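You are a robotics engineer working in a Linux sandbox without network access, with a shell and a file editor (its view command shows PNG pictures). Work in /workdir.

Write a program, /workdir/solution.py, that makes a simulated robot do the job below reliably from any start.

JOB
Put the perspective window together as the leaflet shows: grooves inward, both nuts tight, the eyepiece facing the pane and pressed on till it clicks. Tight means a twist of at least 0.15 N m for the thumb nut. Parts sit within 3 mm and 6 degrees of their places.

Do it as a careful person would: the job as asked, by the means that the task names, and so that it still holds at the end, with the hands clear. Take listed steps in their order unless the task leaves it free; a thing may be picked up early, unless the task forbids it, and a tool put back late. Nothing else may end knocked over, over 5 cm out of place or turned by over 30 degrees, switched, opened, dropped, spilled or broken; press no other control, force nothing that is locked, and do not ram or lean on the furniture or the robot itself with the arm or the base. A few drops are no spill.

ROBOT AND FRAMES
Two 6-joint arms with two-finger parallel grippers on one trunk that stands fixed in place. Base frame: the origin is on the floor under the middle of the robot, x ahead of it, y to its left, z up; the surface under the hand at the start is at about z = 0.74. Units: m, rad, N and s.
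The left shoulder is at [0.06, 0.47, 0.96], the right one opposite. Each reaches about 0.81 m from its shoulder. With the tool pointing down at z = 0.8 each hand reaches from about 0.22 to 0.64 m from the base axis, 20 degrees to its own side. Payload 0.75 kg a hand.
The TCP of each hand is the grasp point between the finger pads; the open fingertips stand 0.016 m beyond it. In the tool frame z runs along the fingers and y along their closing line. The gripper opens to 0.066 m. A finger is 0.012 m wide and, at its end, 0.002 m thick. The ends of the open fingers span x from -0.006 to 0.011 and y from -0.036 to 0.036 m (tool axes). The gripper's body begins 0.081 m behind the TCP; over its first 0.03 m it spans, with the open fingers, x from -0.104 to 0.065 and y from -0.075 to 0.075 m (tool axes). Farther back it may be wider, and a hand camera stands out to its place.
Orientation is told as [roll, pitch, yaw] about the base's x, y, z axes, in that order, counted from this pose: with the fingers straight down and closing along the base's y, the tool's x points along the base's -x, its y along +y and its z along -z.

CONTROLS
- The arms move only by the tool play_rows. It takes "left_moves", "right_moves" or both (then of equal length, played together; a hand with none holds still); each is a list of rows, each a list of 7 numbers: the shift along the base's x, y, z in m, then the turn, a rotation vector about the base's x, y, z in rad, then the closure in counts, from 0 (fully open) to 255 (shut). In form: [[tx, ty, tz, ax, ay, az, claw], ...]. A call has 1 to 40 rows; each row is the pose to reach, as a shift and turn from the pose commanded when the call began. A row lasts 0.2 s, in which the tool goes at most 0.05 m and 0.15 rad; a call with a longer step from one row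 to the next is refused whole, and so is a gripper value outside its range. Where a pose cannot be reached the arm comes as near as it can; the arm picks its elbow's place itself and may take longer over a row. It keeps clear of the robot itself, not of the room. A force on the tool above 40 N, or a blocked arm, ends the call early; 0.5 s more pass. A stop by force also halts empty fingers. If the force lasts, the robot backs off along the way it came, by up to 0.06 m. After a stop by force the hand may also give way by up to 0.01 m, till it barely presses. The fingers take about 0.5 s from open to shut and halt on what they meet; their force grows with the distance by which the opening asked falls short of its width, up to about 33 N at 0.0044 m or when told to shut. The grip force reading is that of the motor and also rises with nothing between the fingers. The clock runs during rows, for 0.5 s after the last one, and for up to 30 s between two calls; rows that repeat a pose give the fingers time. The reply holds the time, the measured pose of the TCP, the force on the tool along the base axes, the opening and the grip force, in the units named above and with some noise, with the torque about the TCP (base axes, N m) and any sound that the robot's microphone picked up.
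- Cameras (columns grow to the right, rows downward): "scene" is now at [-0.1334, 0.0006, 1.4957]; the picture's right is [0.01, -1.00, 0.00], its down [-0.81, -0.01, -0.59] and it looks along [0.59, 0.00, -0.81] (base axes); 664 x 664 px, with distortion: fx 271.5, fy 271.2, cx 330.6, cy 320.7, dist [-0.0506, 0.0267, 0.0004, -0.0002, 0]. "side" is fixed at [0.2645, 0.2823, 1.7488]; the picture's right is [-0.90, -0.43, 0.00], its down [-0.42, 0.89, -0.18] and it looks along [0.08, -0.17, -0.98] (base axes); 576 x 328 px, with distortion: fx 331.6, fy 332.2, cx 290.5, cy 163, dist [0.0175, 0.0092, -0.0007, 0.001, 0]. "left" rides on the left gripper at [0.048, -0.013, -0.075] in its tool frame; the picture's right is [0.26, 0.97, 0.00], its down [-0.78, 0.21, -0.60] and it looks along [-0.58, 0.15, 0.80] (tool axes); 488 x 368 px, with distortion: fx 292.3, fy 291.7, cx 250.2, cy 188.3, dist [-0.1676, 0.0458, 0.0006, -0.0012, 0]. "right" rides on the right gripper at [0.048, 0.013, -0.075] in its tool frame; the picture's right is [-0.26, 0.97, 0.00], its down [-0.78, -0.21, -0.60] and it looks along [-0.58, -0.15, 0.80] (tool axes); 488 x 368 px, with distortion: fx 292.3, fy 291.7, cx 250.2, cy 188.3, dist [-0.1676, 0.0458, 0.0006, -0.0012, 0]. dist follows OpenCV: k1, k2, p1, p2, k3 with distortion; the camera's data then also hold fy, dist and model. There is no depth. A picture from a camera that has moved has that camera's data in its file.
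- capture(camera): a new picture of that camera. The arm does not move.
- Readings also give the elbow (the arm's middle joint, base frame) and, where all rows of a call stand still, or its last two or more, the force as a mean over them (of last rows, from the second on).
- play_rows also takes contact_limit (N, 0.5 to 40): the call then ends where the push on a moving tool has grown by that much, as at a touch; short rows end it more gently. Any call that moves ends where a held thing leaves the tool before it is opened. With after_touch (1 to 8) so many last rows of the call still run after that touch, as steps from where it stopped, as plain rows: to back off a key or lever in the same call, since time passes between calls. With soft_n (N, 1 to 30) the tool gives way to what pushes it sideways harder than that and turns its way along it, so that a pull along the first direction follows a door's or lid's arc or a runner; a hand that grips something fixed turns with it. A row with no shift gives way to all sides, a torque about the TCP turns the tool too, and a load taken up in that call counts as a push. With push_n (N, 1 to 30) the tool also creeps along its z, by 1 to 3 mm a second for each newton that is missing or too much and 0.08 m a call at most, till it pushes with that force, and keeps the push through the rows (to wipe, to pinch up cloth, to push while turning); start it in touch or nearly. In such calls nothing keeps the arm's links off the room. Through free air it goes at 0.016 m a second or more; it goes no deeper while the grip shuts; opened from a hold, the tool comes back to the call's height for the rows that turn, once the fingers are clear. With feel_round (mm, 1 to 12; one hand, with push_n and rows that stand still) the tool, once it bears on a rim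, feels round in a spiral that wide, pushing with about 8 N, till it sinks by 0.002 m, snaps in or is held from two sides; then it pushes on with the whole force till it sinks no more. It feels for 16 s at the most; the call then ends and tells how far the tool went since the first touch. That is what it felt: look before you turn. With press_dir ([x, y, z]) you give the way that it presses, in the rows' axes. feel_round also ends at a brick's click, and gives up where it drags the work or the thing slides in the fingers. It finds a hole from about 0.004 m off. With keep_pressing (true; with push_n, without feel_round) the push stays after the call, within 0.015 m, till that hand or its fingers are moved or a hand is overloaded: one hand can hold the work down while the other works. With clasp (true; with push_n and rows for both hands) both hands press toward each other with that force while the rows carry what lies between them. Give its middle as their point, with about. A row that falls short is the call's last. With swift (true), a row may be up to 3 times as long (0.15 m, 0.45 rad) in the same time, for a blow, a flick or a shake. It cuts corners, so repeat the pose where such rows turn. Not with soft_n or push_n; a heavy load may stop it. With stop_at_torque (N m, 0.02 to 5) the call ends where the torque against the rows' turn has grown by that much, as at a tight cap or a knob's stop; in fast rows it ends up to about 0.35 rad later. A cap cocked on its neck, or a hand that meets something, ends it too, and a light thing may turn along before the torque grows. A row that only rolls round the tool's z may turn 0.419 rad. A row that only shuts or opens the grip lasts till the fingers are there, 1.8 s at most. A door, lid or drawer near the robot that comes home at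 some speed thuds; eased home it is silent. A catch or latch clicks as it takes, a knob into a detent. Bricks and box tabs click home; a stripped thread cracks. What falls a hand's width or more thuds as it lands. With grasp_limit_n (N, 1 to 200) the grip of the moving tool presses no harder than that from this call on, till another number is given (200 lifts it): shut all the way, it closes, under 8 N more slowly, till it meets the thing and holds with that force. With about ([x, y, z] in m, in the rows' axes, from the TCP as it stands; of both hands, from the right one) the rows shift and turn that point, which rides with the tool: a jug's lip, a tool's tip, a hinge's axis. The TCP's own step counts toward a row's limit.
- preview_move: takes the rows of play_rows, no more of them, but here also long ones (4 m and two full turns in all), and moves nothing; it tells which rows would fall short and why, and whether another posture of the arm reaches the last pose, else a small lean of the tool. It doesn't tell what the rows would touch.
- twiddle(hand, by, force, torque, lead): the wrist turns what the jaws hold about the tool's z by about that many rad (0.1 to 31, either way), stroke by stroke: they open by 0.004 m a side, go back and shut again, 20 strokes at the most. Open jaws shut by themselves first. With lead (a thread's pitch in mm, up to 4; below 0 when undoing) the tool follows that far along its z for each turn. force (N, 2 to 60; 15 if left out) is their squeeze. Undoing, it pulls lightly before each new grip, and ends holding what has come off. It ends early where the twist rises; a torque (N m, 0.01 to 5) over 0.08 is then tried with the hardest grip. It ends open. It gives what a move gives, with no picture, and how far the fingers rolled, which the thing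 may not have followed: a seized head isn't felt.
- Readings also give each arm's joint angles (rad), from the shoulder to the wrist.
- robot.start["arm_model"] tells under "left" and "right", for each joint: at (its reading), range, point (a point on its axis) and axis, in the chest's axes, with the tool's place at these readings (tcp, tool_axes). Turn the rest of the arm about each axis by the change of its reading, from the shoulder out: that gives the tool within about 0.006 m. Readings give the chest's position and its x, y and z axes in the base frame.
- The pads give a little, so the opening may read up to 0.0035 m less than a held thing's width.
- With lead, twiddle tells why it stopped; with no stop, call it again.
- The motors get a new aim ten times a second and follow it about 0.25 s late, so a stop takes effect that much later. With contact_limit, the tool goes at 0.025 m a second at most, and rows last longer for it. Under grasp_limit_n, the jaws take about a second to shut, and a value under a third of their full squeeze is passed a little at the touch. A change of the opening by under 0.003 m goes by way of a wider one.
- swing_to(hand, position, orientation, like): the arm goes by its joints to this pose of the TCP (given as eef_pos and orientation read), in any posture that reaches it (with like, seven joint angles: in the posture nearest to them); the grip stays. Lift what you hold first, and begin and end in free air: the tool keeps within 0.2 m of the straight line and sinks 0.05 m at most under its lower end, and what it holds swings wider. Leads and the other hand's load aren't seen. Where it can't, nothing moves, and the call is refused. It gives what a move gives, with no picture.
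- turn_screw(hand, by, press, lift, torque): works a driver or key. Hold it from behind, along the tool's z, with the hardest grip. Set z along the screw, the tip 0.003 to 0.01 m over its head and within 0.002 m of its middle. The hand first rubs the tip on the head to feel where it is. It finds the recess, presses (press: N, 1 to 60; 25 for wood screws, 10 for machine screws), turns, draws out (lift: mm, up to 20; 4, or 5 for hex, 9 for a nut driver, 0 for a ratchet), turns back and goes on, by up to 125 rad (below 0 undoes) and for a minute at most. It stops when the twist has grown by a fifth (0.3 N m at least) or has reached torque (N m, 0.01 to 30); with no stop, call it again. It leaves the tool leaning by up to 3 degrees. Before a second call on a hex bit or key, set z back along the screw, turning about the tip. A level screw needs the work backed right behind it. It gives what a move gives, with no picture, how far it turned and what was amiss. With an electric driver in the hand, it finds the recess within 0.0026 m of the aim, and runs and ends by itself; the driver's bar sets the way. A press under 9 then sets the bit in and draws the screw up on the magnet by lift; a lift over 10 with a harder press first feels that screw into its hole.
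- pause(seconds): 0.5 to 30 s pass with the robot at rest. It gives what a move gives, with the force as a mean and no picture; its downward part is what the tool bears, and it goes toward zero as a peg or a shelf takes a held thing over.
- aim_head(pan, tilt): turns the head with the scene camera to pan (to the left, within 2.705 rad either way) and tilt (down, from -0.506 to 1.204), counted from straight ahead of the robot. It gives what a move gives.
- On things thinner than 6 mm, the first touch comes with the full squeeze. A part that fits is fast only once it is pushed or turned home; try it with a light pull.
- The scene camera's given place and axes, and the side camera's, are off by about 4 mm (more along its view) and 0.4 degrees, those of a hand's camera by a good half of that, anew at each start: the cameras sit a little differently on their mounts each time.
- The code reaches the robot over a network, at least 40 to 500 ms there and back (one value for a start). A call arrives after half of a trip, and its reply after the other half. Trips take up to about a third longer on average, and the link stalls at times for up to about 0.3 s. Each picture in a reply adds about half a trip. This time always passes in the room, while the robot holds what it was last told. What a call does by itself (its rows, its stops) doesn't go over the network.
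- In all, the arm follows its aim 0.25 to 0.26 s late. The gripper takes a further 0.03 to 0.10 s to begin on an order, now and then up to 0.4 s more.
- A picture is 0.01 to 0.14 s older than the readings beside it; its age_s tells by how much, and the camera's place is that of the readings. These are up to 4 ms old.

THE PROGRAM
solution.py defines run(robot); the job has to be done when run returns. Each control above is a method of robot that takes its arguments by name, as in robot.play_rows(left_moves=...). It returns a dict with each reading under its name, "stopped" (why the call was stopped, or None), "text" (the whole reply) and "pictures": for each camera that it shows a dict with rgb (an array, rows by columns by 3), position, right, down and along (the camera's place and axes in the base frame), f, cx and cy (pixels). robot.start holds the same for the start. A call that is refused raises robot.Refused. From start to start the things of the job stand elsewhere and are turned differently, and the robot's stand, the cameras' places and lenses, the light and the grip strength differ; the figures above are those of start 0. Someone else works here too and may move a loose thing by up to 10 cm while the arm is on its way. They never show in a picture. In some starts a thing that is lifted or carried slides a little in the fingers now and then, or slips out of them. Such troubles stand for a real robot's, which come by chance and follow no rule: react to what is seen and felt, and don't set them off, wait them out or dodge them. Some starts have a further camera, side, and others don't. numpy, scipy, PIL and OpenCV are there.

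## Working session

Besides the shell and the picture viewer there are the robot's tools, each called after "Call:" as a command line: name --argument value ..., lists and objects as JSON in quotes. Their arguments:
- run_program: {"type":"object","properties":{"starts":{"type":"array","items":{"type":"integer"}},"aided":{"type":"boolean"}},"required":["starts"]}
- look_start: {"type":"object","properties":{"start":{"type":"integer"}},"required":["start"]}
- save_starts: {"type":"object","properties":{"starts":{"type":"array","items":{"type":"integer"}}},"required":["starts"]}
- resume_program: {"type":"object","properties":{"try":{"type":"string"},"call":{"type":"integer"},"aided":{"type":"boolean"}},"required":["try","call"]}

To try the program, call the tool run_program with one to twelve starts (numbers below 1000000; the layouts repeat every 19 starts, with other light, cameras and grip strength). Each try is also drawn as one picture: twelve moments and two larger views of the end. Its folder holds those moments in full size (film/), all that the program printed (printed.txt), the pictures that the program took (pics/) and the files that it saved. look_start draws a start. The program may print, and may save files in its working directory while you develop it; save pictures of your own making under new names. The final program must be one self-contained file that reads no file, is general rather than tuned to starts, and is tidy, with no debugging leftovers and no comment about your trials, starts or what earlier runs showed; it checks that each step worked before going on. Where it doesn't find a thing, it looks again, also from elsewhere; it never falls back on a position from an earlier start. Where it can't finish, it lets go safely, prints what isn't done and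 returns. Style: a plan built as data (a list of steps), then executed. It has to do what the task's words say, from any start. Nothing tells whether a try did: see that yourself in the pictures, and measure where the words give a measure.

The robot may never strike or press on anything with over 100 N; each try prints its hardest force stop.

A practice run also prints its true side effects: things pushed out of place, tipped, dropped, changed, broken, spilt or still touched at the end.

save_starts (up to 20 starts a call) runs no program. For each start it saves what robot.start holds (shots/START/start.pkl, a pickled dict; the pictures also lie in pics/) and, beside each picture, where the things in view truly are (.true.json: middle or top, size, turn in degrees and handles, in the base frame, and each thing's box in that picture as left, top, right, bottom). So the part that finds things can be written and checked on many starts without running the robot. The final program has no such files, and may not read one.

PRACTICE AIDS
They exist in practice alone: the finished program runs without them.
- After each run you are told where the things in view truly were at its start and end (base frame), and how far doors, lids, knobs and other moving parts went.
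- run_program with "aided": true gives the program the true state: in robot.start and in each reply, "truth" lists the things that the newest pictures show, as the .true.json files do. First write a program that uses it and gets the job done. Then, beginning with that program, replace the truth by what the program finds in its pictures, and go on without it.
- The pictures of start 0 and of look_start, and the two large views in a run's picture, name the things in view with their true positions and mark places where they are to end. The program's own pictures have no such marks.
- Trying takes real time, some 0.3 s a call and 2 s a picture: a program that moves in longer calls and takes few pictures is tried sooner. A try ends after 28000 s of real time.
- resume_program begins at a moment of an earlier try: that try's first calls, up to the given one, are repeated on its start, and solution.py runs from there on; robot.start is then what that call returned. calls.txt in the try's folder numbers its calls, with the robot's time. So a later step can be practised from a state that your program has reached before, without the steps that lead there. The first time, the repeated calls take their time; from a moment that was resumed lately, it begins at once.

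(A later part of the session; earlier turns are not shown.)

```bash
cd /workdir && cat src/09_job.py src/10_hands.py
```

```text
THINGS = ('leaflet', 'base', 'upright holder', 'pane holder', 'rail rest', 'rail', 'upright 1', 'upright 2', 'pane',
          'nut 1', 'nut 2', 'post', 'eyepiece')
KIT = {'upright 1': ('upright holder', flat(0, 0, 0.008, -np.pi / 2)), 'pane': ('pane holder', flat(0, 0, 0.006)),
       'upright 2': ('upright holder', flat(-0.055, 0, 0.008, -np.pi / 2)), 'rail': ('rail rest', flat(0, 0, 0.014))}
GUESSES = {'base': turned(2), 'upright': turned(4), 'post': turned(6, np.pi / 2), 'eyepiece': turned(10, np.pi)}
CREEP = (0.0015, 0.0001, 0.0015, 0.002, 0.025, 0.002)
SLIDE = (0.005, 0.0005, 0.012, 0.015, 0.1, 0.01)
SHOVE = (0.012, 0.012, 0, 0, 0, 0.1)
LOOKOUTS = [(spot, turn) for turn in (0.0, 0.8, -0.8) for spot in
            ((0.52, 0.36), (0.52, 0.08), (0.32, 0.15), (0.33, 0.45), (0.56, -0.12), (0.34, -0.1), (0.5, -0.4))]
PARKED = {'left': (0.3, 0.42, 1.08), 'right': (0.3, -0.42, 1.08)}


class Job:
    def __init__(self, robot):
        self.robot, self.world = robot, World(THINGS)
        self.arms = {side: Arm(self, side) for side in SIDES}
        self.shaken, self.table, self.fitted, self.dismissed = set(), None, {}, []
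        self.done, self.failures, self.upset = set(), Counter(), False
        self.chance, self.setbacks, self.clicks = np.random.default_rng(0), 0, 0
        for name, (holder, m) in KIT.items():
            self.world.put(name, holder, m, (0.001, 0.001, 0.0003, 0.008, 0.008, 0.015))
        self.note(robot.start)
        self.lens_bias, self.views = {}, {side: View(side, robot.start['pictures'][side]) for side in SIDES}
        for side in SIDES:
            tool, given = forward(side, self.world.readings[side]), self.views[side].given
            self.world.mounts[side] = pose(LENS[side], tool[:3, :3].T @ given[:3, :3])
            self.lens_bias[side] = given[:3, 3] - apply(tool, LENS[side])
        for arm in self.arms.values():
            arm.relax()

    def whim(self, shape=None):
        """Chance costs that grow with the failures of a step, so that it is not tried the same way each time."""
        return self.chance.random(shape) * 0.3 * self.setbacks

    def note(self, reply):
        self.reply = reply
        for side in SIDES:
            axes = Rotation.from_euler('xyz', reply[side + '_orientation']).as_matrix() @ FINGERS_DOWN
            self.read(side, pose(reply[side + '_eef_pos'], axes))
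            self.world.widths[side] = reply[side + '_width']

    def read(self, side, tool):
        q = solve(side, tool)
        moved = abs(q - self.world.readings.get(side, q)).max()
        self.world.loosen(side, np.sqrt(moved) * np.array([4, 6, 8, 10, 10, 10]) * 1e-4)
        self.world.readings[side] = q

    def call(self, control, **arguments):
        reply = getattr(self.robot, control)(**arguments)
        self.note(reply)
        self.clicks += 'snap' in str(reply.get('heard'))
        self.shaken |= {side for side in SIDES if side + '_moves' in arguments or arguments.get('hand') == side}
        return reply

    def picture(self, camera):
        return self.take_in(camera, self.robot.capture(camera=camera)['pictures'][camera])

    def take_in(self, camera, picture):
        view = View(camera, picture)
        if camera in SIDES:
            self.read(camera, pose(-self.lens_bias[camera]) @ view.given @ inv(self.world.mounts[camera]))
        self.world.new_picture()
        return view

    def follow(self, view, thing, share=1.0, closely=False):
        """Matches a thing against a picture and takes that in. A close look also tries its other turns."""
        world, turns = self.world, GUESSES.get(thing.kind, turned(1))[:None if closely else 1]
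        if thing.vague and not closely:
            return None
        if closely and thing.parent is None:
            world.loosen(thing.name, (0.002, 0.002, 0, 0, 0, 0.1 if len(turns) > 4 else 0.01))
        tried = [(world.match(view, thing.name, turn), turn, 0.03 * (k == 0)) for k, turn in enumerate(turns)]
        found, turn, _ = max(tried, key=lambda t: merit(t[0]) + t[2] if t[0] else -1)
        if found and found['spread'] > 5 and thing.parent not in SIDES and (share < 0.55 or found['fit'] < 0.5):
            return None
        if found and thing.parent in SIDES and (found['fit'] < 0.65 or not thing.small):
            found = self.widely(view, thing, found, world.where(thing.parent), SLIDE, 0.72 if thing.small else 0.6)
        elif found and thing.parent is None and not thing.vague and found['fit'] < 0.65 and share > 0.55:
            found = self.widely(view, thing, found, world.where(thing.name), SHOVE, 0.7, turn)
        if not recognised(found):
            return None
        thing.vague = False
        world.turn(thing.name, turn)
        world.accept(view, thing.name, found)
        return found

    def widely(self, view, thing, found, about, sigma, least, turn=np.eye(4)):
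        """A thing may have slid or been shoved; the match that allows for it is taken where it is clearly better."""
        world, cov = self.world, self.world.cov.copy()
        world.unsettle(thing.name, about, sigma)
        moved = world.match(view, thing.name, turn)
        if recognised(moved) and moved['fit'] > max(found['fit'] + 0.08, least):
            print('   MOVED', thing.name, between(inv(world.eye(view)[0]) @ world.where(thing.name) @ turn, moved['pose']) * 1000, round(found['fit'], 2), round(moved['fit'], 2))  # dev
            return moved
        world.cov = cov
        return found

    def chart(self, view):
        chart = Chart(view, self.world.eye(view)[0])
        for side in SIDES:
            balls, own = hand_balls(self.world.widths[side]), side == view.camera
            points = balls[:, None, :3] + balls[:, None, 3:] * np.vstack([np.eye(3), -np.eye(3)])
            parts = np.where(balls[:, 2] < -0.07, 0, np.sign(balls[:, 1]))
            for part in (1, -1) if own else (1, -1, 0):
                chart.cover(apply(self.world.where(side), points[parts == part].reshape(-1, 3)), 0.003 if own else 0.02)
            elbow, wrist, tool, _ = chain(side, self.arms[side].joints)
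            for a, b in () if own else ((SHOULDER[side], elbow), (elbow, wrist), (wrist, apply(tool, -0.12 * UP))):
                chart.cover(np.linspace(a, b, 8), 0.06)
        return chart

    def gone(self, chart, thing):
        """Whether the bare table shows where a thing should be."""
        world = self.world
        if thing.parent in SIDES or thing.kind in ('pane', 'leaflet'):
            return False
        m, jac = world.relative(world.eye(chart.view), world.frame(thing.name))
        blur = np.sqrt(np.trace((jac @ world.cov @ jac.T)[:3, :3]) / 2) + norm(m[:3, 3]) / chart.view.focal[0]
        return chart.bare(apply(world.where(thing.name), thing.core)) > 0.15 + 3 * blur / np.median(np.ptp(thing.core, axis=0))

    def find(self, chart, name):
        """Searches a picture for a missing thing with what rides on it."""
        world, view, thing = self.world, chart.view, self.world.things[name]
        group = [(t, inv(world.where(name)) @ world.where(t.name)) for t in world.things.values() if t is thing or t.parent == name]
        options, sigma = [], (0.005, 0.005, 0.0002, 0.002, 0.002, 0.06)
        for m, score in chart.search(sorted(group, key=lambda member: member[0] is not thing), self.table):
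            world.put(name, None, m, sigma)
            found = world.match(view, name)
            options.append((score + (merit(found) if found else 0), m))
        world.lose(name)
        score, m = max(options, key=lambda option: option[0], default=(0, None))
        if score > (0.7 if view.camera == 'scene' else 0.95 if thing.small else 1.4):
            world.put(name, None, m, sigma)
            thing.vague = thing.kind in ('post', 'eyepiece')
            self.follow(view, thing)
        return [round(float(o[0]), 2) for o in options]  # dev

    def search(self, chart):
        world, covered = self.world, set()
        if self.table is None:
            self.table = chart.patch('table').equations
            world.put('leaflet', None, chart.leaflet(self.table), np.zeros(6))
        for points in self.dismissed:
            chart.cover(points, 0.003)
        for name in world.unfound():
            chart.back = inv(world.eye(chart.view)[0])
            for thing in set(world.known()) - covered:
                covered.add(thing)
                for box in thing.shape.boxes:
                    chart.cover(apply(world.where(thing.name), list(itertools.product(*zip(*box)))), 0.003)
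            self.find(chart, name)

    def look(self, camera, closely=None, overview=False):
        """Takes a picture, follows the known things in it and searches it for the missing ones.

        Gives the matches of those that were recognised. In an overview the large things have to be among them.
        """
        world, view = self.world, self.picture(camera)
        while self.shaken:
            side = self.shaken.pop()
            for thing in world.carried(side):
                world.unsettle(thing.name, world.where(side), CREEP)
        shares = world.in_sight(view)
        plainest = sorted(shares, key=lambda t: (t.parent in SIDES, t.parent is not None, -shares[t] ** 2 * len(t.shape.marks)))
        seen = {t.name: self.follow(view, t, shares[t], t.name == closely) for t in plainest if shares[t] > 0.1}
        seen = {name: found for name, found in seen.items() if found}
        chart, at_work = self.chart(view), not overview and not world.missing()
        gone = [t.name for t in world.known() if chart.reliable and t.name not in seen and self.gone(chart, t)]
        if overview:
            gone += [t.name for t in shares if t.parent is None and not t.small and shares[t] > 0.7 and t.name not in seen]
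        for name in {name if world.root(name) in seen else world.root(name) for name in gone}:
            self.lose(name)
        if gone and at_work:
            raise Trouble('the %s is not where it was' % gone[0])
        if chart.reliable:
            self.search(chart)
        return seen

    def lose(self, name):
        self.world.lose(name)
        self.fitted = {seat: part for seat, part in self.fitted.items() if part != name}

    def survey(self):
        """Looks over the table from the head, sets the hands' cameras by the base, and looks on till nothing is missing."""
        world = self.world
        for side in SIDES:
            self.park(side)
        self.look('scene', overview=True)
        for side in SIDES:
            if world.things['base'].found and not world.carried(side):
                self.park(MATE[side])
                if not any('base' in self.inspect(side, 'base', side, closely=True, afresh=k > 0) for k in range(3)):
                    raise Trouble('the base is not recognised')
                self.inspect(side, 'base', side)
        for (x, y), turn in LOOKOUTS:
            if not world.missing():
                return
            side, spot = 'left' if y > 0 else 'right', np.array([x, y, TABLE])
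            postures = self.viewpoints(side, spot, (0.3, 0.36), [turn])
            postures = postures[forward(side, postures)[:, 2, 3] > TABLE + 0.2]
            if len(postures):
                self.park(MATE[side])
                self.arms[side].travel(forward(side, postures[strain(postures).argmin()]), tail=(0, 0))
                self.look(side)
        if world.missing():
            raise Trouble('cannot find the ' + ' and the '.join(world.missing()))

    def park(self, side):
        if norm(self.arms[side].tool[:3, 3] - PARKED[side]) > 0.06:
            self.arms[side].travel(pose(PARKED[side], tool_axes(0.0)), tail=())

    def go(self, side, target, claw=0):
        """Travels to a pose; the other arm makes way if it has to."""
        goal = solve(side, target)
        if self.world.clearance(side, goal, obstacles=())[0] < 0.015 or self.arms[side].route(goal, detours=0) is None:
            self.park(MATE[side])
        self.arms[side].travel(target, claw)

    def viewpoints(self, side, spot, distances=(0.15, 0.2, 0.26, 0.34), turns=np.arange(-1.5, 1.6, 0.5)):
        """Postures from which a hand's camera looks at a spot."""
        mount, toward, tools = self.world.mount(side), bearing(spot - SHOULDER[side]), []
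        for turn, lean in itertools.product(turns, (-0.3, 0.0, 0.3, 0.6)):
            for axes in (tool_axes(toward + turn, lean), tool_axes(toward + turn + np.pi, -lean - 0.9)):
                ray = axes @ mount[:3, :3] @ [0, -0.2, 1]
                tools += [pose(spot - ray / norm(ray) * far - axes @ mount[:3, 3], axes) for far in distances]
        postures = solve(side, np.array(tools))
        return postures[slack(postures) > 0.03]

    def inspect(self, side, name, against, spot=(0, 0, 0), other=None, closely=False, afresh=False):
        """Looks at a spot of a thing from where that tells most about its pose against a hand or another thing."""
        world, arm = self.world, self.arms[side]
        postures = np.vstack([arm.joints, self.viewpoints(side, apply(world.where(name), spot))])
        postures = postures[world.clearance(side, postures, other=other) > 0.025]
        if afresh:
            postures = postures[norm(postures - arm.joints) > 0.4]
        postures = postures[::1 + len(postures) // 60]
        costs = [np.sqrt(world.foresee(self.views[side], q, name, against) @ [1, 1, 0.3, 0.002, 0.002, 0.002])
                 * (1 + 0.06 * norm(q - arm.joints)) for q in postures]
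        for q in postures[np.argsort(costs)[:8]]:
            there = abs(q - arm.joints).max() < 1e-6
            if there or arm.route(q) is not None:
                if not there:
                    arm.travel(forward(side, q), tail=(0, 0))
                return self.look(side, name if closely else None)
        return {}


# ---------------------------------------------------------------- taking hold

LEANS = np.arange(-0.9, 0.91, 0.15)


@dataclass
class Handling:
    """How a kind of part is held and put in."""
    height: float  # where it is pinched, above its foot
    depth: float  # and how far beyond the TCP
    widths: tuple  # its width between the fingers, from each side from which it can be pinched
    turns: int  # in how many turns it fits its seat
    lift: float  # how deep it stands in its holder
    entry: float  # how far above its seat it first touches
    corner: tuple = (0.0, 0.0)  # the corner of its foot that goes in first
    tilt: float = 0.0  # by how much that corner is tipped down
    push: float = 3.0  # the force that sends it home

    @property
    def gape(self):
        return max(self.widths) + 0.024

    @property
    def corners(self):
        return np.unique([(a * self.corner[0], b * self.corner[1], 0.0) for a in (1, -1) for b in (1, -1)], axis=0)

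    def holds(self):
        """Tool poses in the part's frame."""
        return np.array([pose((0, 0, self.height), tool_axes(yaw, lean)) @ pose((0, 0, -self.depth))
                         for yaw in yaw_of(turned(len(self.widths))) for lean in LEANS])


HANDLING = {'upright': Handling(0.108, 0.002, (0.020,) * 4, 1, 0.014, TENON, (0.0065, 0.0065), 0.16, 10),
            'pane': Handling(0.09, 0.004, (0.004,) * 2, 2, 0.020, 0.120, (0.0725, 0), 0.06),
            'rail': Handling(0.005, 0.006, (0.020,) * 2, 2, 0.0, 0.021),
            'nut': Handling(0.0115, 0.009, (0.025,) * 10, 10, 0.0, 0.011),
            'post': Handling(0.036, 0.005, (0.016,) * 4, 4, 0.0, TENON, (0.005, 0.005), 0.2, 10),
            'eyepiece': Handling(0.029, 0.008, (0.006, 0.028) * 2, 2, 0.0, 0.010, push=8)}
SEATS = {'first upright': ('upright', flat(-MORTISE_X, MORTISE_Y, BASE_TOP - TENON)),
         'second upright': ('upright', flat(MORTISE_X, MORTISE_Y, BASE_TOP - TENON, np.pi)),
         'pane': ('pane', flat(0, MORTISE_Y, BASE_TOP)),
         'rail': ('rail', flat(0, MORTISE_Y, BASE_TOP - TENON + UPRIGHT_TOP)),
         'first nut': ('nut', flat(STUD_X - MORTISE_X, MORTISE_Y, BASE_TOP - TENON + UPRIGHT_TOP + RAIL_THICK)),
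         'second nut': ('nut', flat(MORTISE_X - STUD_X, MORTISE_Y, BASE_TOP - TENON + UPRIGHT_TOP + RAIL_THICK)),
         'post': ('post', flat(0, SIGHT_Y, BASE_TOP - TENON)),
         'eyepiece': ('eyepiece', flat(0, SIGHT_Y, BASE_TOP - TENON + POST_TOP))}
PORTABLE = ('nut', 'post', 'eyepiece')


def claw_for(width):
    return int(np.clip(255 * (1 - width / OPEN), 0, 255))


def hover_height(kind):
    """How far above its hold the hand is clear of the part."""
    return np.max(SHAPES[kind].boxes, (0, 1))[2] - HANDLING[kind].height + 0.035


def hand_gaps(tools, width, obstacles):
    """For each tool pose, the least gap between the hand and the table or an obstacle."""
    balls = hand_balls(width)
    centres = apply_each(tools, balls[:, :3])
    gaps = centres[..., 2] - TABLE
    for shape, m in obstacles:
        near = norm(tools[..., :3, 3] - m[:3, 3]) < np.abs(shape.boxes).max() * 1.8 + 0.2
        gaps[near] = np.minimum(gaps[near], shape.distance(apply(inv(m), centres[near])))
    return (gaps - balls[:, 3]).min(-1)


def reach_costs(side, tools, heights):
    return np.max([strain(solve(side, raised(tools, h))) for h in heights], 0)


def standing_costs(kind, side, places, obstacles):
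    """The cost of each hold (last axis) for taking up or setting down a part at each place."""
    how = HANDLING[kind]
    tools = places[..., None, :, :] @ how.holds
    costs = 0.5 * reach_costs(side, tools, (0, hover_height(kind))) + 0.7 * (1 + tools[..., 2, 2])
    costs += 30 * np.repeat(np.subtract(how.widths, min(how.widths)), len(LEANS))
    some = np.isfinite(costs)
    gaps = np.min([hand_gaps(raised(tools[some], h), how.gape, obstacles) for h in (0, 0.025)], 0)
    costs[some] += np.where(gaps > -0.001, 0, np.inf)
    return costs


def tipped(corner, tilt):
    """The turn about a corner of a part's foot that makes it the lowest one."""
    return pose(corner, rot(np.cross(UP, corner) / max(norm(corner), 1e-9) * tilt)) @ pose(-corner)


@functools.cache
def crowding(seat):
    """For each turn and hold, a cost for how near the hand comes to what has been built by then."""
    (kind, place), home = SEATS[seat], flat(0, 0, TABLE)
    how, built = HANDLING[kind], [('base', np.eye(4)), *list(SEATS.values())[:list(SEATS).index(seat)]]

    def gaps(part, heights):
        tools = (home @ place @ turned(how.turns) @ part)[:, None] @ how.holds
        return np.min([hand_gaps(raised(tools, h), how.gape, [(SHAPES[k], home @ m) for k, m in built]) for h in heights], 0)

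    way_in = how.entry + np.array([0, 0.02, 0.04])
    least = np.minimum(gaps(np.eye(4), [0, *way_in]), np.max([gaps(tipped(c, how.tilt), way_in) for c in how.corners], 0))
    return np.where(least > -0.001, 40 * (min(least.max(), 0.012) - least).clip(0), np.inf)


def seating_costs(seat, side, bases):
    """The cost of each turn and hold (last two axes) for putting a part in, with the base at each pose."""
    kind, place = SEATS[seat]
    how = HANDLING[kind]
    tools = (place @ turned(how.turns))[:, None] @ how.holds
    lean = 1 + tools[..., 2, 2]
    costs, usable = np.zeros(bases.shape[:-2] + lean.shape) + lean + crowding(seat), np.isfinite(crowding(seat))
    costs[..., usable] += reach_costs(side, bases[..., None, :, :] @ tools[usable], (0, how.entry + 0.015))
    return costs


def turning_costs(seat, side, bases):
    """The cost of turning a nut on its stud, for which the hand has to stand upright over it."""
    return reach_costs(side, bases @ pose(SEATS[seat][1][:3, 3] + 0.02 * UP, FINGERS_DOWN), (0, 0.023))


def loose_parts(job, kind):
    return [t.name for t in job.world.known() if t.kind == kind and t.name not in job.fitted.values()]


def pick(job, name, side, hold):
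    world, arm, thing = job.world, job.arms[side], job.world.things[name]
    how, before, rest = HANDLING[thing.kind], world.where(name), thing.parent
    job.go(side, raised(before @ hold, hover_height(thing.kind)), claw_for(how.gape))
    seen = job.look(side, name if rest is None else None)
    if name not in seen and rest not in seen:
        raise Trouble('the %s is not recognised from above' % name)
    if norm(between(before, world.where(name))[3:]) > 0.3:
        raise Trouble('the %s is turned otherwise than it seemed' % name)
    arm.glide(raised(world.where(name) @ hold, 0.002))
    arm.settle(world.where(name) @ hold, 0.0012)
    arm.grip(255, grasp_limit_n=200)
    if not holding(arm, thing.kind):
        raise Trouble('the fingers did not close on the %s' % name)
    world.unsettle(name, arm.tool, (0.0007, 0.002, 0.0005, 0.02, 0.01, 0.03))
    world.hand_over(name, side)
    # Flat pads put a part midway between them and square to them.
    world.fuse(lambda: world.relative(world.frame(name), world.frame(side)), hold,
               np.diag(1 / np.square([1, 0.0005, 1, 0.01, 10, 10 if thing.kind == 'nut' else 0.01])))
    if rest:
        world.loosen(world.root(rest), (0.002, 0.002, 0, 0, 0, 0.02))
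    arm.rise(0.025 + (how.entry if rest == 'base' else how.lift))
    job.look(side)
    keep_hold(job, name)


def holding(arm, kind):
    return any(abs(arm.width - width + 0.001) < min(0.003, width / 2) for width in HANDLING[kind].widths)


def keep_hold(job, name):
    thing = job.world.things[name]
    if not holding(job.arms[thing.parent], thing.kind):
        job.world.lose(name)
        raise Trouble('the %s has slipped out of the fingers' % name)


def set_down(job, name, place):
    world, thing = job.world, job.world.things[name]
    arm, how = job.arms[thing.parent], HANDLING[thing.kind]

    def tool_at(height):
        return raised(place, height) @ inv(world.where(name)) @ arm.tool

    job.go(arm.side, tool_at(0.025))
    keep_hold(job, name)
    job.look(arm.side)
    arm.work([(tool_at(0.004), FREE, 4), (tool_at(-0.001), -1.5 * UP, 5)])
    arm.grip(claw_for(how.gape))
    m = world.where(name)
    world.put(name, None, flat(*m[:2, 3], TABLE, yaw_of(m)), (0.002, 0.002, 0.0002, 0.002, 0.002, 0.05))
    arm.rise(hover_height(thing.kind))
```

```bash
cd /workdir && cat src/11_fitting.py src/13_plan.py
```

```text
# ---------------------------------------------------------------- putting in

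STROKE = 2.75  # the last joint swings this far to either side
THREAD = 0.006  # a nut takes the thread this far above its seat
HOVER = 0.0045
BACK = 0.004  # the leading corner is set in this far from the wall
SNUG, TIGHT = 0.15, 0.27
SEATED = (0.0006, 0.0006, 0.003, 0.02, 0.02, 0.03)


class Fitting:
    """Leads a held part into its seat. Poses of the part are given in the seat's frame."""

    def __init__(self, job, name, seat, home, corner):
        self.job, self.world, self.name, self.seat, self.home = job, job.world, name, seat, home
        thing = self.world.things[name]
        self.arm, self.kind, self.how = job.arms[thing.parent], thing.kind, HANDLING[thing.kind]
        self.ends = np.outer((1, -1), (STUD_SPREAD * (thing.kind in ('pane', 'rail')), 0, 0))
        self.force, self.clicks = FREE, job.clicks
        self.corner, self.way = corner, corner / max(norm(corner), 1e-9)

    @property
    def clicked(self):
        return self.kind == 'eyepiece' and self.job.clicks > self.clicks

    @property
    def frame(self):
        return self.world.where('base') @ self.home

    @property
    def place(self):
        """Where the leading corner is, from where it belongs."""
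        return apply(inv(self.frame) @ self.world.where(self.name), self.corner) - self.corner

    @property
    def point(self):
        return apply(inv(self.arm.tool) @ self.world.where(self.name), self.corner)

    def effort(self):
        """How awkward this way in is for the arm."""
        arm = self.arm
        postures = solve(arm.side, np.array([self.over(0.03), self.over(0), self.tool_at(FREE)]))
        gap = self.world.clearance(arm.side, postures, load=(), other=()).min()
        return (min(strain(postures[1:]).max(), 9) - 30 * min(slack(postures[1:]).min(), 0)
                + 0.15 * abs(postures[0] - arm.joints).max() + 100 * max(0.012 - gap, 0) + 20 * (gap < -0.002))

    def tool_at(self, place, tilt=0.0):
        return self.frame @ pose(place) @ tipped(self.corner, tilt) @ inv(self.world.where(self.name)) @ self.arm.tool

    def over(self, gap):
        return self.tool_at((self.how.entry + gap) * UP - BACK * self.way, self.how.tilt)

    def move(self, place, tilt, force, rows):
        force = self.frame[:3, :3] @ force
        reply = self.arm.work([(self.tool_at(place, tilt), force, rows)], self.point, self.force)
        self.force = force
        print('     at', self.place * 1000, rel(self.job, self.name, self.home)[3:], reply.get('heard', ''))  # dev
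        if reply['stopped']:
            raise Trouble('the %s would not go in: %s' % (self.name, reply['stopped']))

    def watch(self):
        """Looks at part and base from both hands, and from elsewhere if they do not show."""
        job, arm, mate = self.job, self.arm, MATE[self.arm.side]
        keep_hold(job, self.name)
        seen = {**job.look(arm.side), **job.look(mate)}
        for enough in (0.001, 0.001, 0.0013, 0.0017):
            print(brief(seen, self.name, 'base'), self.place * 1000, rel(self.job, self.name, self.home)[3:], self.world.doubt('base', self.name) * 1000)  # dev
            if {self.name, 'base'} <= set(seen) and self.world.doubt('base', self.name)[:3].max() < enough:
                return
            ahead = solve(arm.side, np.array([arm.tool, self.over(0), self.tool_at(FREE)]))
            seen.update(job.inspect(mate, self.name, 'base', other=ahead, afresh=True))
        raise Trouble('the %s and the base are not seen well enough' % self.name)

    def approach(self):
        job, arm = self.job, self.arm
        job.go(arm.side, forward(arm.side, arm.lifted(solve(arm.side, self.over(0)), 0.03)))
        keep_hold(job, self.name)
        job.look(arm.side)
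        ahead = solve(arm.side, np.array([arm.tool, self.over(0), self.tool_at(FREE)]))
        if self.name not in job.inspect(MATE[arm.side], self.name, 'base', other=ahead):
            self.watch()

    def hold_at(self, target, point):
        """Settles a point of the tool at a target, which is worked out anew after each look."""
        for _ in range(3):
            self.arm.settle(target(), 0.0008, point)
            self.force = FREE
            self.watch()
            if norm(apply(self.arm.tool, point) - apply(target(), point)) < 0.0014:
                return

    def line_up(self):
        self.arm.glide(self.over(HOVER + 0.004))
        self.hold_at(lambda: self.over(HOVER), self.point)

    def enter(self):
        """Sets the leading corner in, slides it to the wall and brings the part upright. Tells whether it is in."""
        how, mouth = self.how, self.how.entry * UP
        self.move(mouth - BACK * self.way - 0.001 * UP, how.tilt, -1.5 * UP, 6)
        for push in (0.3, 0.8, 1.2, 1.6, 2.0):
            if self.place[2] < how.entry - 0.003 and self.place @ self.way > -0.001:
                break
            self.move(mouth - 0.003 * UP, how.tilt, push * self.way - 2 * UP, 4)
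        if self.place[2] > how.entry - 0.002:
            return False
        aside, depth = self.place * (1, 1, 0), 0.006
        if self.kind == 'pane':
            # The far corner has a groove of its own to find.
            aside, depth = 0.002 * self.way, 2 * how.corner[0] * how.tilt
            far = apply(inv(self.arm.tool) @ self.world.where(self.name), -self.corner)
            self.hold_at(lambda: self.tool_at(aside + mouth - (depth - 0.003) * UP, how.tilt), far)
            self.move(aside + mouth - (depth + 0.005) * UP, how.tilt, -1.5 * UP, 6)
            if not self.is_in():
                return False
            aside, depth = FREE, depth + 0.005
        if how.tilt:
            self.move(aside + mouth - depth * UP, 0, -2 * UP, 10)
        return self.clicked or self.is_in()

    def is_in(self):
        self.touched()
        self.watch()
        ends = apply(inv(self.frame) @ self.world.where(self.name), self.ends)
        print('   ends', (ends - self.ends).ravel() * 1000)  # dev
        return ends[:, 2].max() < self.how.entry - 0.002 and norm((ends - self.ends)[:, :2]).max() < 0.006

    def touched(self):
        """The base is light, what stands on it has play, and the pads let the held part tip."""
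        world = self.world
        world.loosen('base', (0.002, 0.002, 0, 0, 0, 0.015))
        world.unsettle(self.name, self.arm.tool, (0.0005, 0.0003, 0.0005, 0.015, 0.02, 0.005))
        for name in self.job.fitted.values():
            world.loosen(name, (0.0005, 0.0005, 0, 0.012, 0.012, 0.01))

    def back_off(self):
        self.arm.work([(raised(self.arm.tool, self.how.entry + 0.016 - self.place[2]), FREE, 8)], self.point, self.force)
        self.force = FREE
        self.touched()
        self.job.look(self.arm.side)

    def send_home(self):
        aside = self.place * (1, 1, 0)
        self.move(aside, 0, -2 * UP, 4 + int(self.how.entry / 0.005))
        for push in (self.how.push, 2 * self.how.push):
            self.move(aside, 0, -push * UP, 4)
            if self.clicked if self.kind == 'eyepiece' else self.place[2] < 0.003:
                return self.move(self.place, 0, -min(push / 2, 3) * UP, 3)
        raise Trouble('the %s does not go home' % self.name)

    def push_in(self):
        for _ in range(6):
            self.line_up()
            if self.enter():
                return self.send_home()
            self.back_off()
        raise Trouble('the %s does not enter' % self.name)

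    def slip_on(self):
        """Slips a nut over its stud as far as the thread, which holds it from then on."""
        for _ in range(6):
            self.line_up()
            self.move(0.010 * UP, 0, -1.5 * UP, 6)
            for push in (2.5, 4):
                if self.place[2] > THREAD + 0.0015:
                    self.move(THREAD * UP, 0, -push * UP, 4)
            if self.place[2] < THREAD + 0.0035:
                return
            self.back_off()
        raise Trouble('the nut does not go over its stud')

    def put_in(self):
        job, nut = self.job, self.kind == 'nut'
        self.approach()
        self.slip_on() if nut else self.push_in()
        self.touched()
        home = raised(self.home, THREAD * nut)
        self.world.put(self.name, 'base', home, SEATED)
        if nut or self.clicked:
            # It is fast now, and must not be pulled at again whatever the pictures show.
            job.fitted[self.seat] = self.name
        self.arm.grip(claw_for(self.how.gape))
        self.arm.rise(hover_height(self.kind))
        check_seat(job, self.name, home, MATE[self.arm.side], 0.004 if nut else 0.002)
        job.fitted[self.seat] = self.name


def check_seat(job, name, seat, side, proud):
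    """Makes sure with the hands' cameras that a part sits in its place, or at most so much above it."""
    world, faults = job.world, 0
    for glance in range(5):
        world.put(name, 'base', seat, SEATED)
        if glance:
            job.park(MATE[side])
        seen = job.inspect(side, name, 'base', afresh=glance > 1) if glance else job.look(side)
        off = between(world.where('base') @ seat, world.where(name))
        print('   sits', brief(seen, name, 'base'), off * 1000, world.doubt('base', name) * 1000)  # dev
        if name in seen and world.doubt('base', name)[2] < 0.001:
            if norm(off[:2]) < 0.0025 and off[2] < proud and norm(off[3:]) < 0.08:
                return world.constrain('base', name, seat, (0.0004, 0.0004, 0.0004, 0.02, 0.02, 0.02))
            faults += 1
        if faults == 2:
            break
        side = MATE[side] if glance == 2 else side
    raise Trouble('the %s does not sit in its place' % name)


def tighten(job, seat):
    """Turns a nut down stroke by stroke. The hand presses on it meanwhile, so that the base cannot turn along."""
    world, name, place = job.world, job.fitted[seat], SEATS[seat][1]
    side = min(SIDES, key=lambda side: turning_costs(seat, side, world.where('base')))
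    arm, gape = job.arms[side], claw_for(HANDLING['nut'].gape)

    def wound_back():
        q = solve(side, pose(apply(world.where('base') @ place, 0.023 * UP), FINGERS_DOWN))
        return forward(side, np.r_[q[:5], -STROKE])

    def come_down():
        world.put(name, 'base', raised(place, THREAD / 2), SEATED)
        job.go(side, raised(wound_back(), 0.02), gape)
        seen = {**job.look(side), **job.look(MATE[side])}
        if 'base' not in seen and 'base' not in job.inspect(MATE[side], 'base', side, afresh=True):
            raise Trouble('the base is not recognised from above')
        arm.glide(raised(wound_back(), 0.002))

    def stroke(angle, step, torque):
        """Tells whether the twist has risen by that torque; if so the hand is drawn back."""
        if norm(wound_back()[:3, 3] - arm.tool[:3, 3]) > 0.002:
            arm.settle(wound_back(), 0.0015, tries=3)
        arm.grip(255, grasp_limit_n=200)
        if not holding(arm, 'nut'):
            raise Trouble('the fingers did not close on the %s' % name)
        arm.work([(arm.tool, -12 * UP, 4)])
        reply = arm.roll(angle, step, stop_at_torque=torque)
        print('     stroke', torque, (arm.tool[:3, 3] - wound_back()[:3, 3]) * 1000, arm.joints[5], reply[side + '_torque'], reply[side + '_force'], reply.get('heard', ''))  # dev
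        if not reply['stopped']:
            arm.relax()
            arm.grip(claw_for(0.038))
            arm.roll(-STROKE)
            return False
        arm.grip(gape)
        arm.rise(hover_height('nut'))
        world.loosen('base', (0.004, 0.004, 0, 0, 0, 0.05))
        if 'torque' not in reply['stopped']:
            raise Trouble('the hand was stopped at the %s' % name)
        return True

    come_down()
    for _ in range(14):
        if stroke(STROKE, 0.15, SNUG):
            come_down()
            if stroke(1.3 - STROKE, 0.05, TIGHT):
                return check_seat(job, name, place, MATE[side], 0.0013)
    raise Trouble('the %s does not get tight' % name)
# ---------------------------------------------------------------- the steps

def best_carry(job, name, seat):
    """The easiest way to take a part to a seat: cost, hand and hold."""
    world, kind = job.world, SEATS[seat][0]
    costs = np.array([taking_costs(job, name, side) + seating_costs(seat, side, world.where('base')).min(0) for side in SIDES])
    side, hold = np.unravel_index((costs + job.whim(costs.shape)).argmin(), costs.shape)
    return costs.min(), SIDES[side], HANDLING[kind].holds[hold]


def fetch(job, seat):
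    """Gets a part for the seat into a hand, by way of the table if it has to."""
    world, kind = job.world, SEATS[seat][0]
    for name in loose_parts(job, kind):
        if world.things[name].parent in SIDES:
            return name
    if not work_costs(job, world.where('base')[None])[0] < 4:
        stand_base(job)
    name = min(loose_parts(job, kind), key=lambda name: (min(best_carry(job, name, seat)[0], 9), norm(world.where(name)[:2, 3])))
    for fair in (1.8, 3.0, np.inf):
        examine(job, name)
        cost, side, hold = best_carry(job, name, seat)
        print('carry', name, side, round(cost, 2), hold[:3, 2])  # dev
        if cost < (fair if kind in PORTABLE else np.inf):
            pick(job, name, side, hold)
            return name
        if kind not in PORTABLE:
            break
        move_part(job, name, [seat], world.where('base')[None])
    raise Trouble('the %s cannot be taken to its place' % name)


def fit(job, seat):
    kind, place = SEATS[seat]
    if seat not in job.fitted:
        name, how = fetch(job, seat), HANDLING[kind]
        ways = [Fitting(job, name, seat, home, corner) for home in place @ turned(how.turns) for corner in how.corners]
        min(ways, key=lambda way: way.effort() + job.whim()).put_in()


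def clear_hands(job):
    for side in SIDES:
        job.park(side)


def draw_back(job):
    """Lifts the hands straight off whatever they are at; fingers that hold no part let go first."""
    world = job.world
    for side, arm in job.arms.items():
        for thing in world.carried(side):
            if not holding(arm, thing.kind):
                world.lose(thing.name)
        arm.relax()
        load = world.carried(side)
        if not load and arm.tool[2, 3] < TABLE + 0.2 and arm.width > 0.002:
            arm.grip(claw_for(arm.width + 0.012))
        height = TABLE + 0.2 - min([arm.tool[2, 3]] + [world.where(t.name)[2, 3] for t in load])
        if height > 0:
            arm.play([arm.aim_for(arm.lifted(arm.joints, h)) for h in np.arange(0.01, height + 0.01, 0.01)])
        world.loosen(side, 0.4 * JOINT_ERROR)


def recover(job):
    """Draws the hands back from whatever went wrong and finds what has gone missing."""
    draw_back(job)
    for thing in job.world.known():
        if thing.parent is None:
            job.world.loosen(thing.name, (0.003, 0.003, 0, 0, 0, 0.02))
    job.survey()


def let_go(job):
    """Sets down what is still in a hand, on a free spot of the table, and takes the hands away."""
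    world = job.world
    draw_back(job)
    for side in SIDES:
        for thing in world.carried(side):
            spots, room = free_spots(job, thing.name, world.where('base')[None])
            places = flat(spots[:, :1], spots[:, 1:2], TABLE, yaw_of(turned(8)))
            tools = places @ inv(world.where(thing.name)) @ world.where(side)
            costs = reach_costs(side, tools, (0, 0.05)) - 30 * room.clip(0, 0.12)[:, None]
            set_down(job, thing.name, places.reshape(-1, 4, 4)[costs.argmin()])
    clear_hands(job)


@dataclass(frozen=True)
class Step:
    title: str
    action: callable
    seat: str = None


PLAN = [Step('find the parts', Job.survey),
        Step('set the base within reach', stand_base),
        Step('stand the first upright in the base', fit, 'first upright'),
        Step('stand the second upright in the base', fit, 'second upright'),
        Step('slide the pane down the grooves', fit, 'pane'),
        Step('lay the rail over the studs', fit, 'rail'),
        Step('start the first nut', fit, 'first nut'),
        Step('tighten the first nut', tighten, 'first nut'),
        Step('start the second nut', fit, 'second nut'),
        Step('tighten the second nut', tighten, 'second nut'),
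        Step('stand the post in the base', fit, 'post'),
        Step('press the eyepiece on', fit, 'eyepiece'),
        Step('take the hands away', clear_hands)]
ATTEMPTS = 7


def pending(job):
    """The steps still to do; a step whose part has left its seat is among them again."""
    job.done = {step for step in job.done if step.seat is None or step.seat in job.fitted}
    return [step for step in PLAN if step not in job.done]


def attempt(job, step):
    job.setbacks = job.failures[step]
    try:
        if job.upset:
            recover(job)
        job.upset = False
        if step == pending(job)[0]:
            step.action(job, *[step.seat] if step.seat else [])
            job.done.add(step)
    except (Trouble, job.robot.Refused) as trouble:
        print('%s: %s' % (step.title, trouble))
        job.upset = True
        job.failures[step] += 1


def run(robot):
    job = Job(robot)
    while pending(job) and job.failures[pending(job)[0]] < ATTEMPTS:
        attempt(job, pending(job)[0])
    if not pending(job):
        print('The perspective window is put together.')
        return
    print('Not done: %s.' % '; '.join(step.title for step in pending(job)))
    try:
        let_go(job)
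    except (Trouble, robot.Refused) as trouble:
        print('The hands are not clear: %s' % trouble)
```

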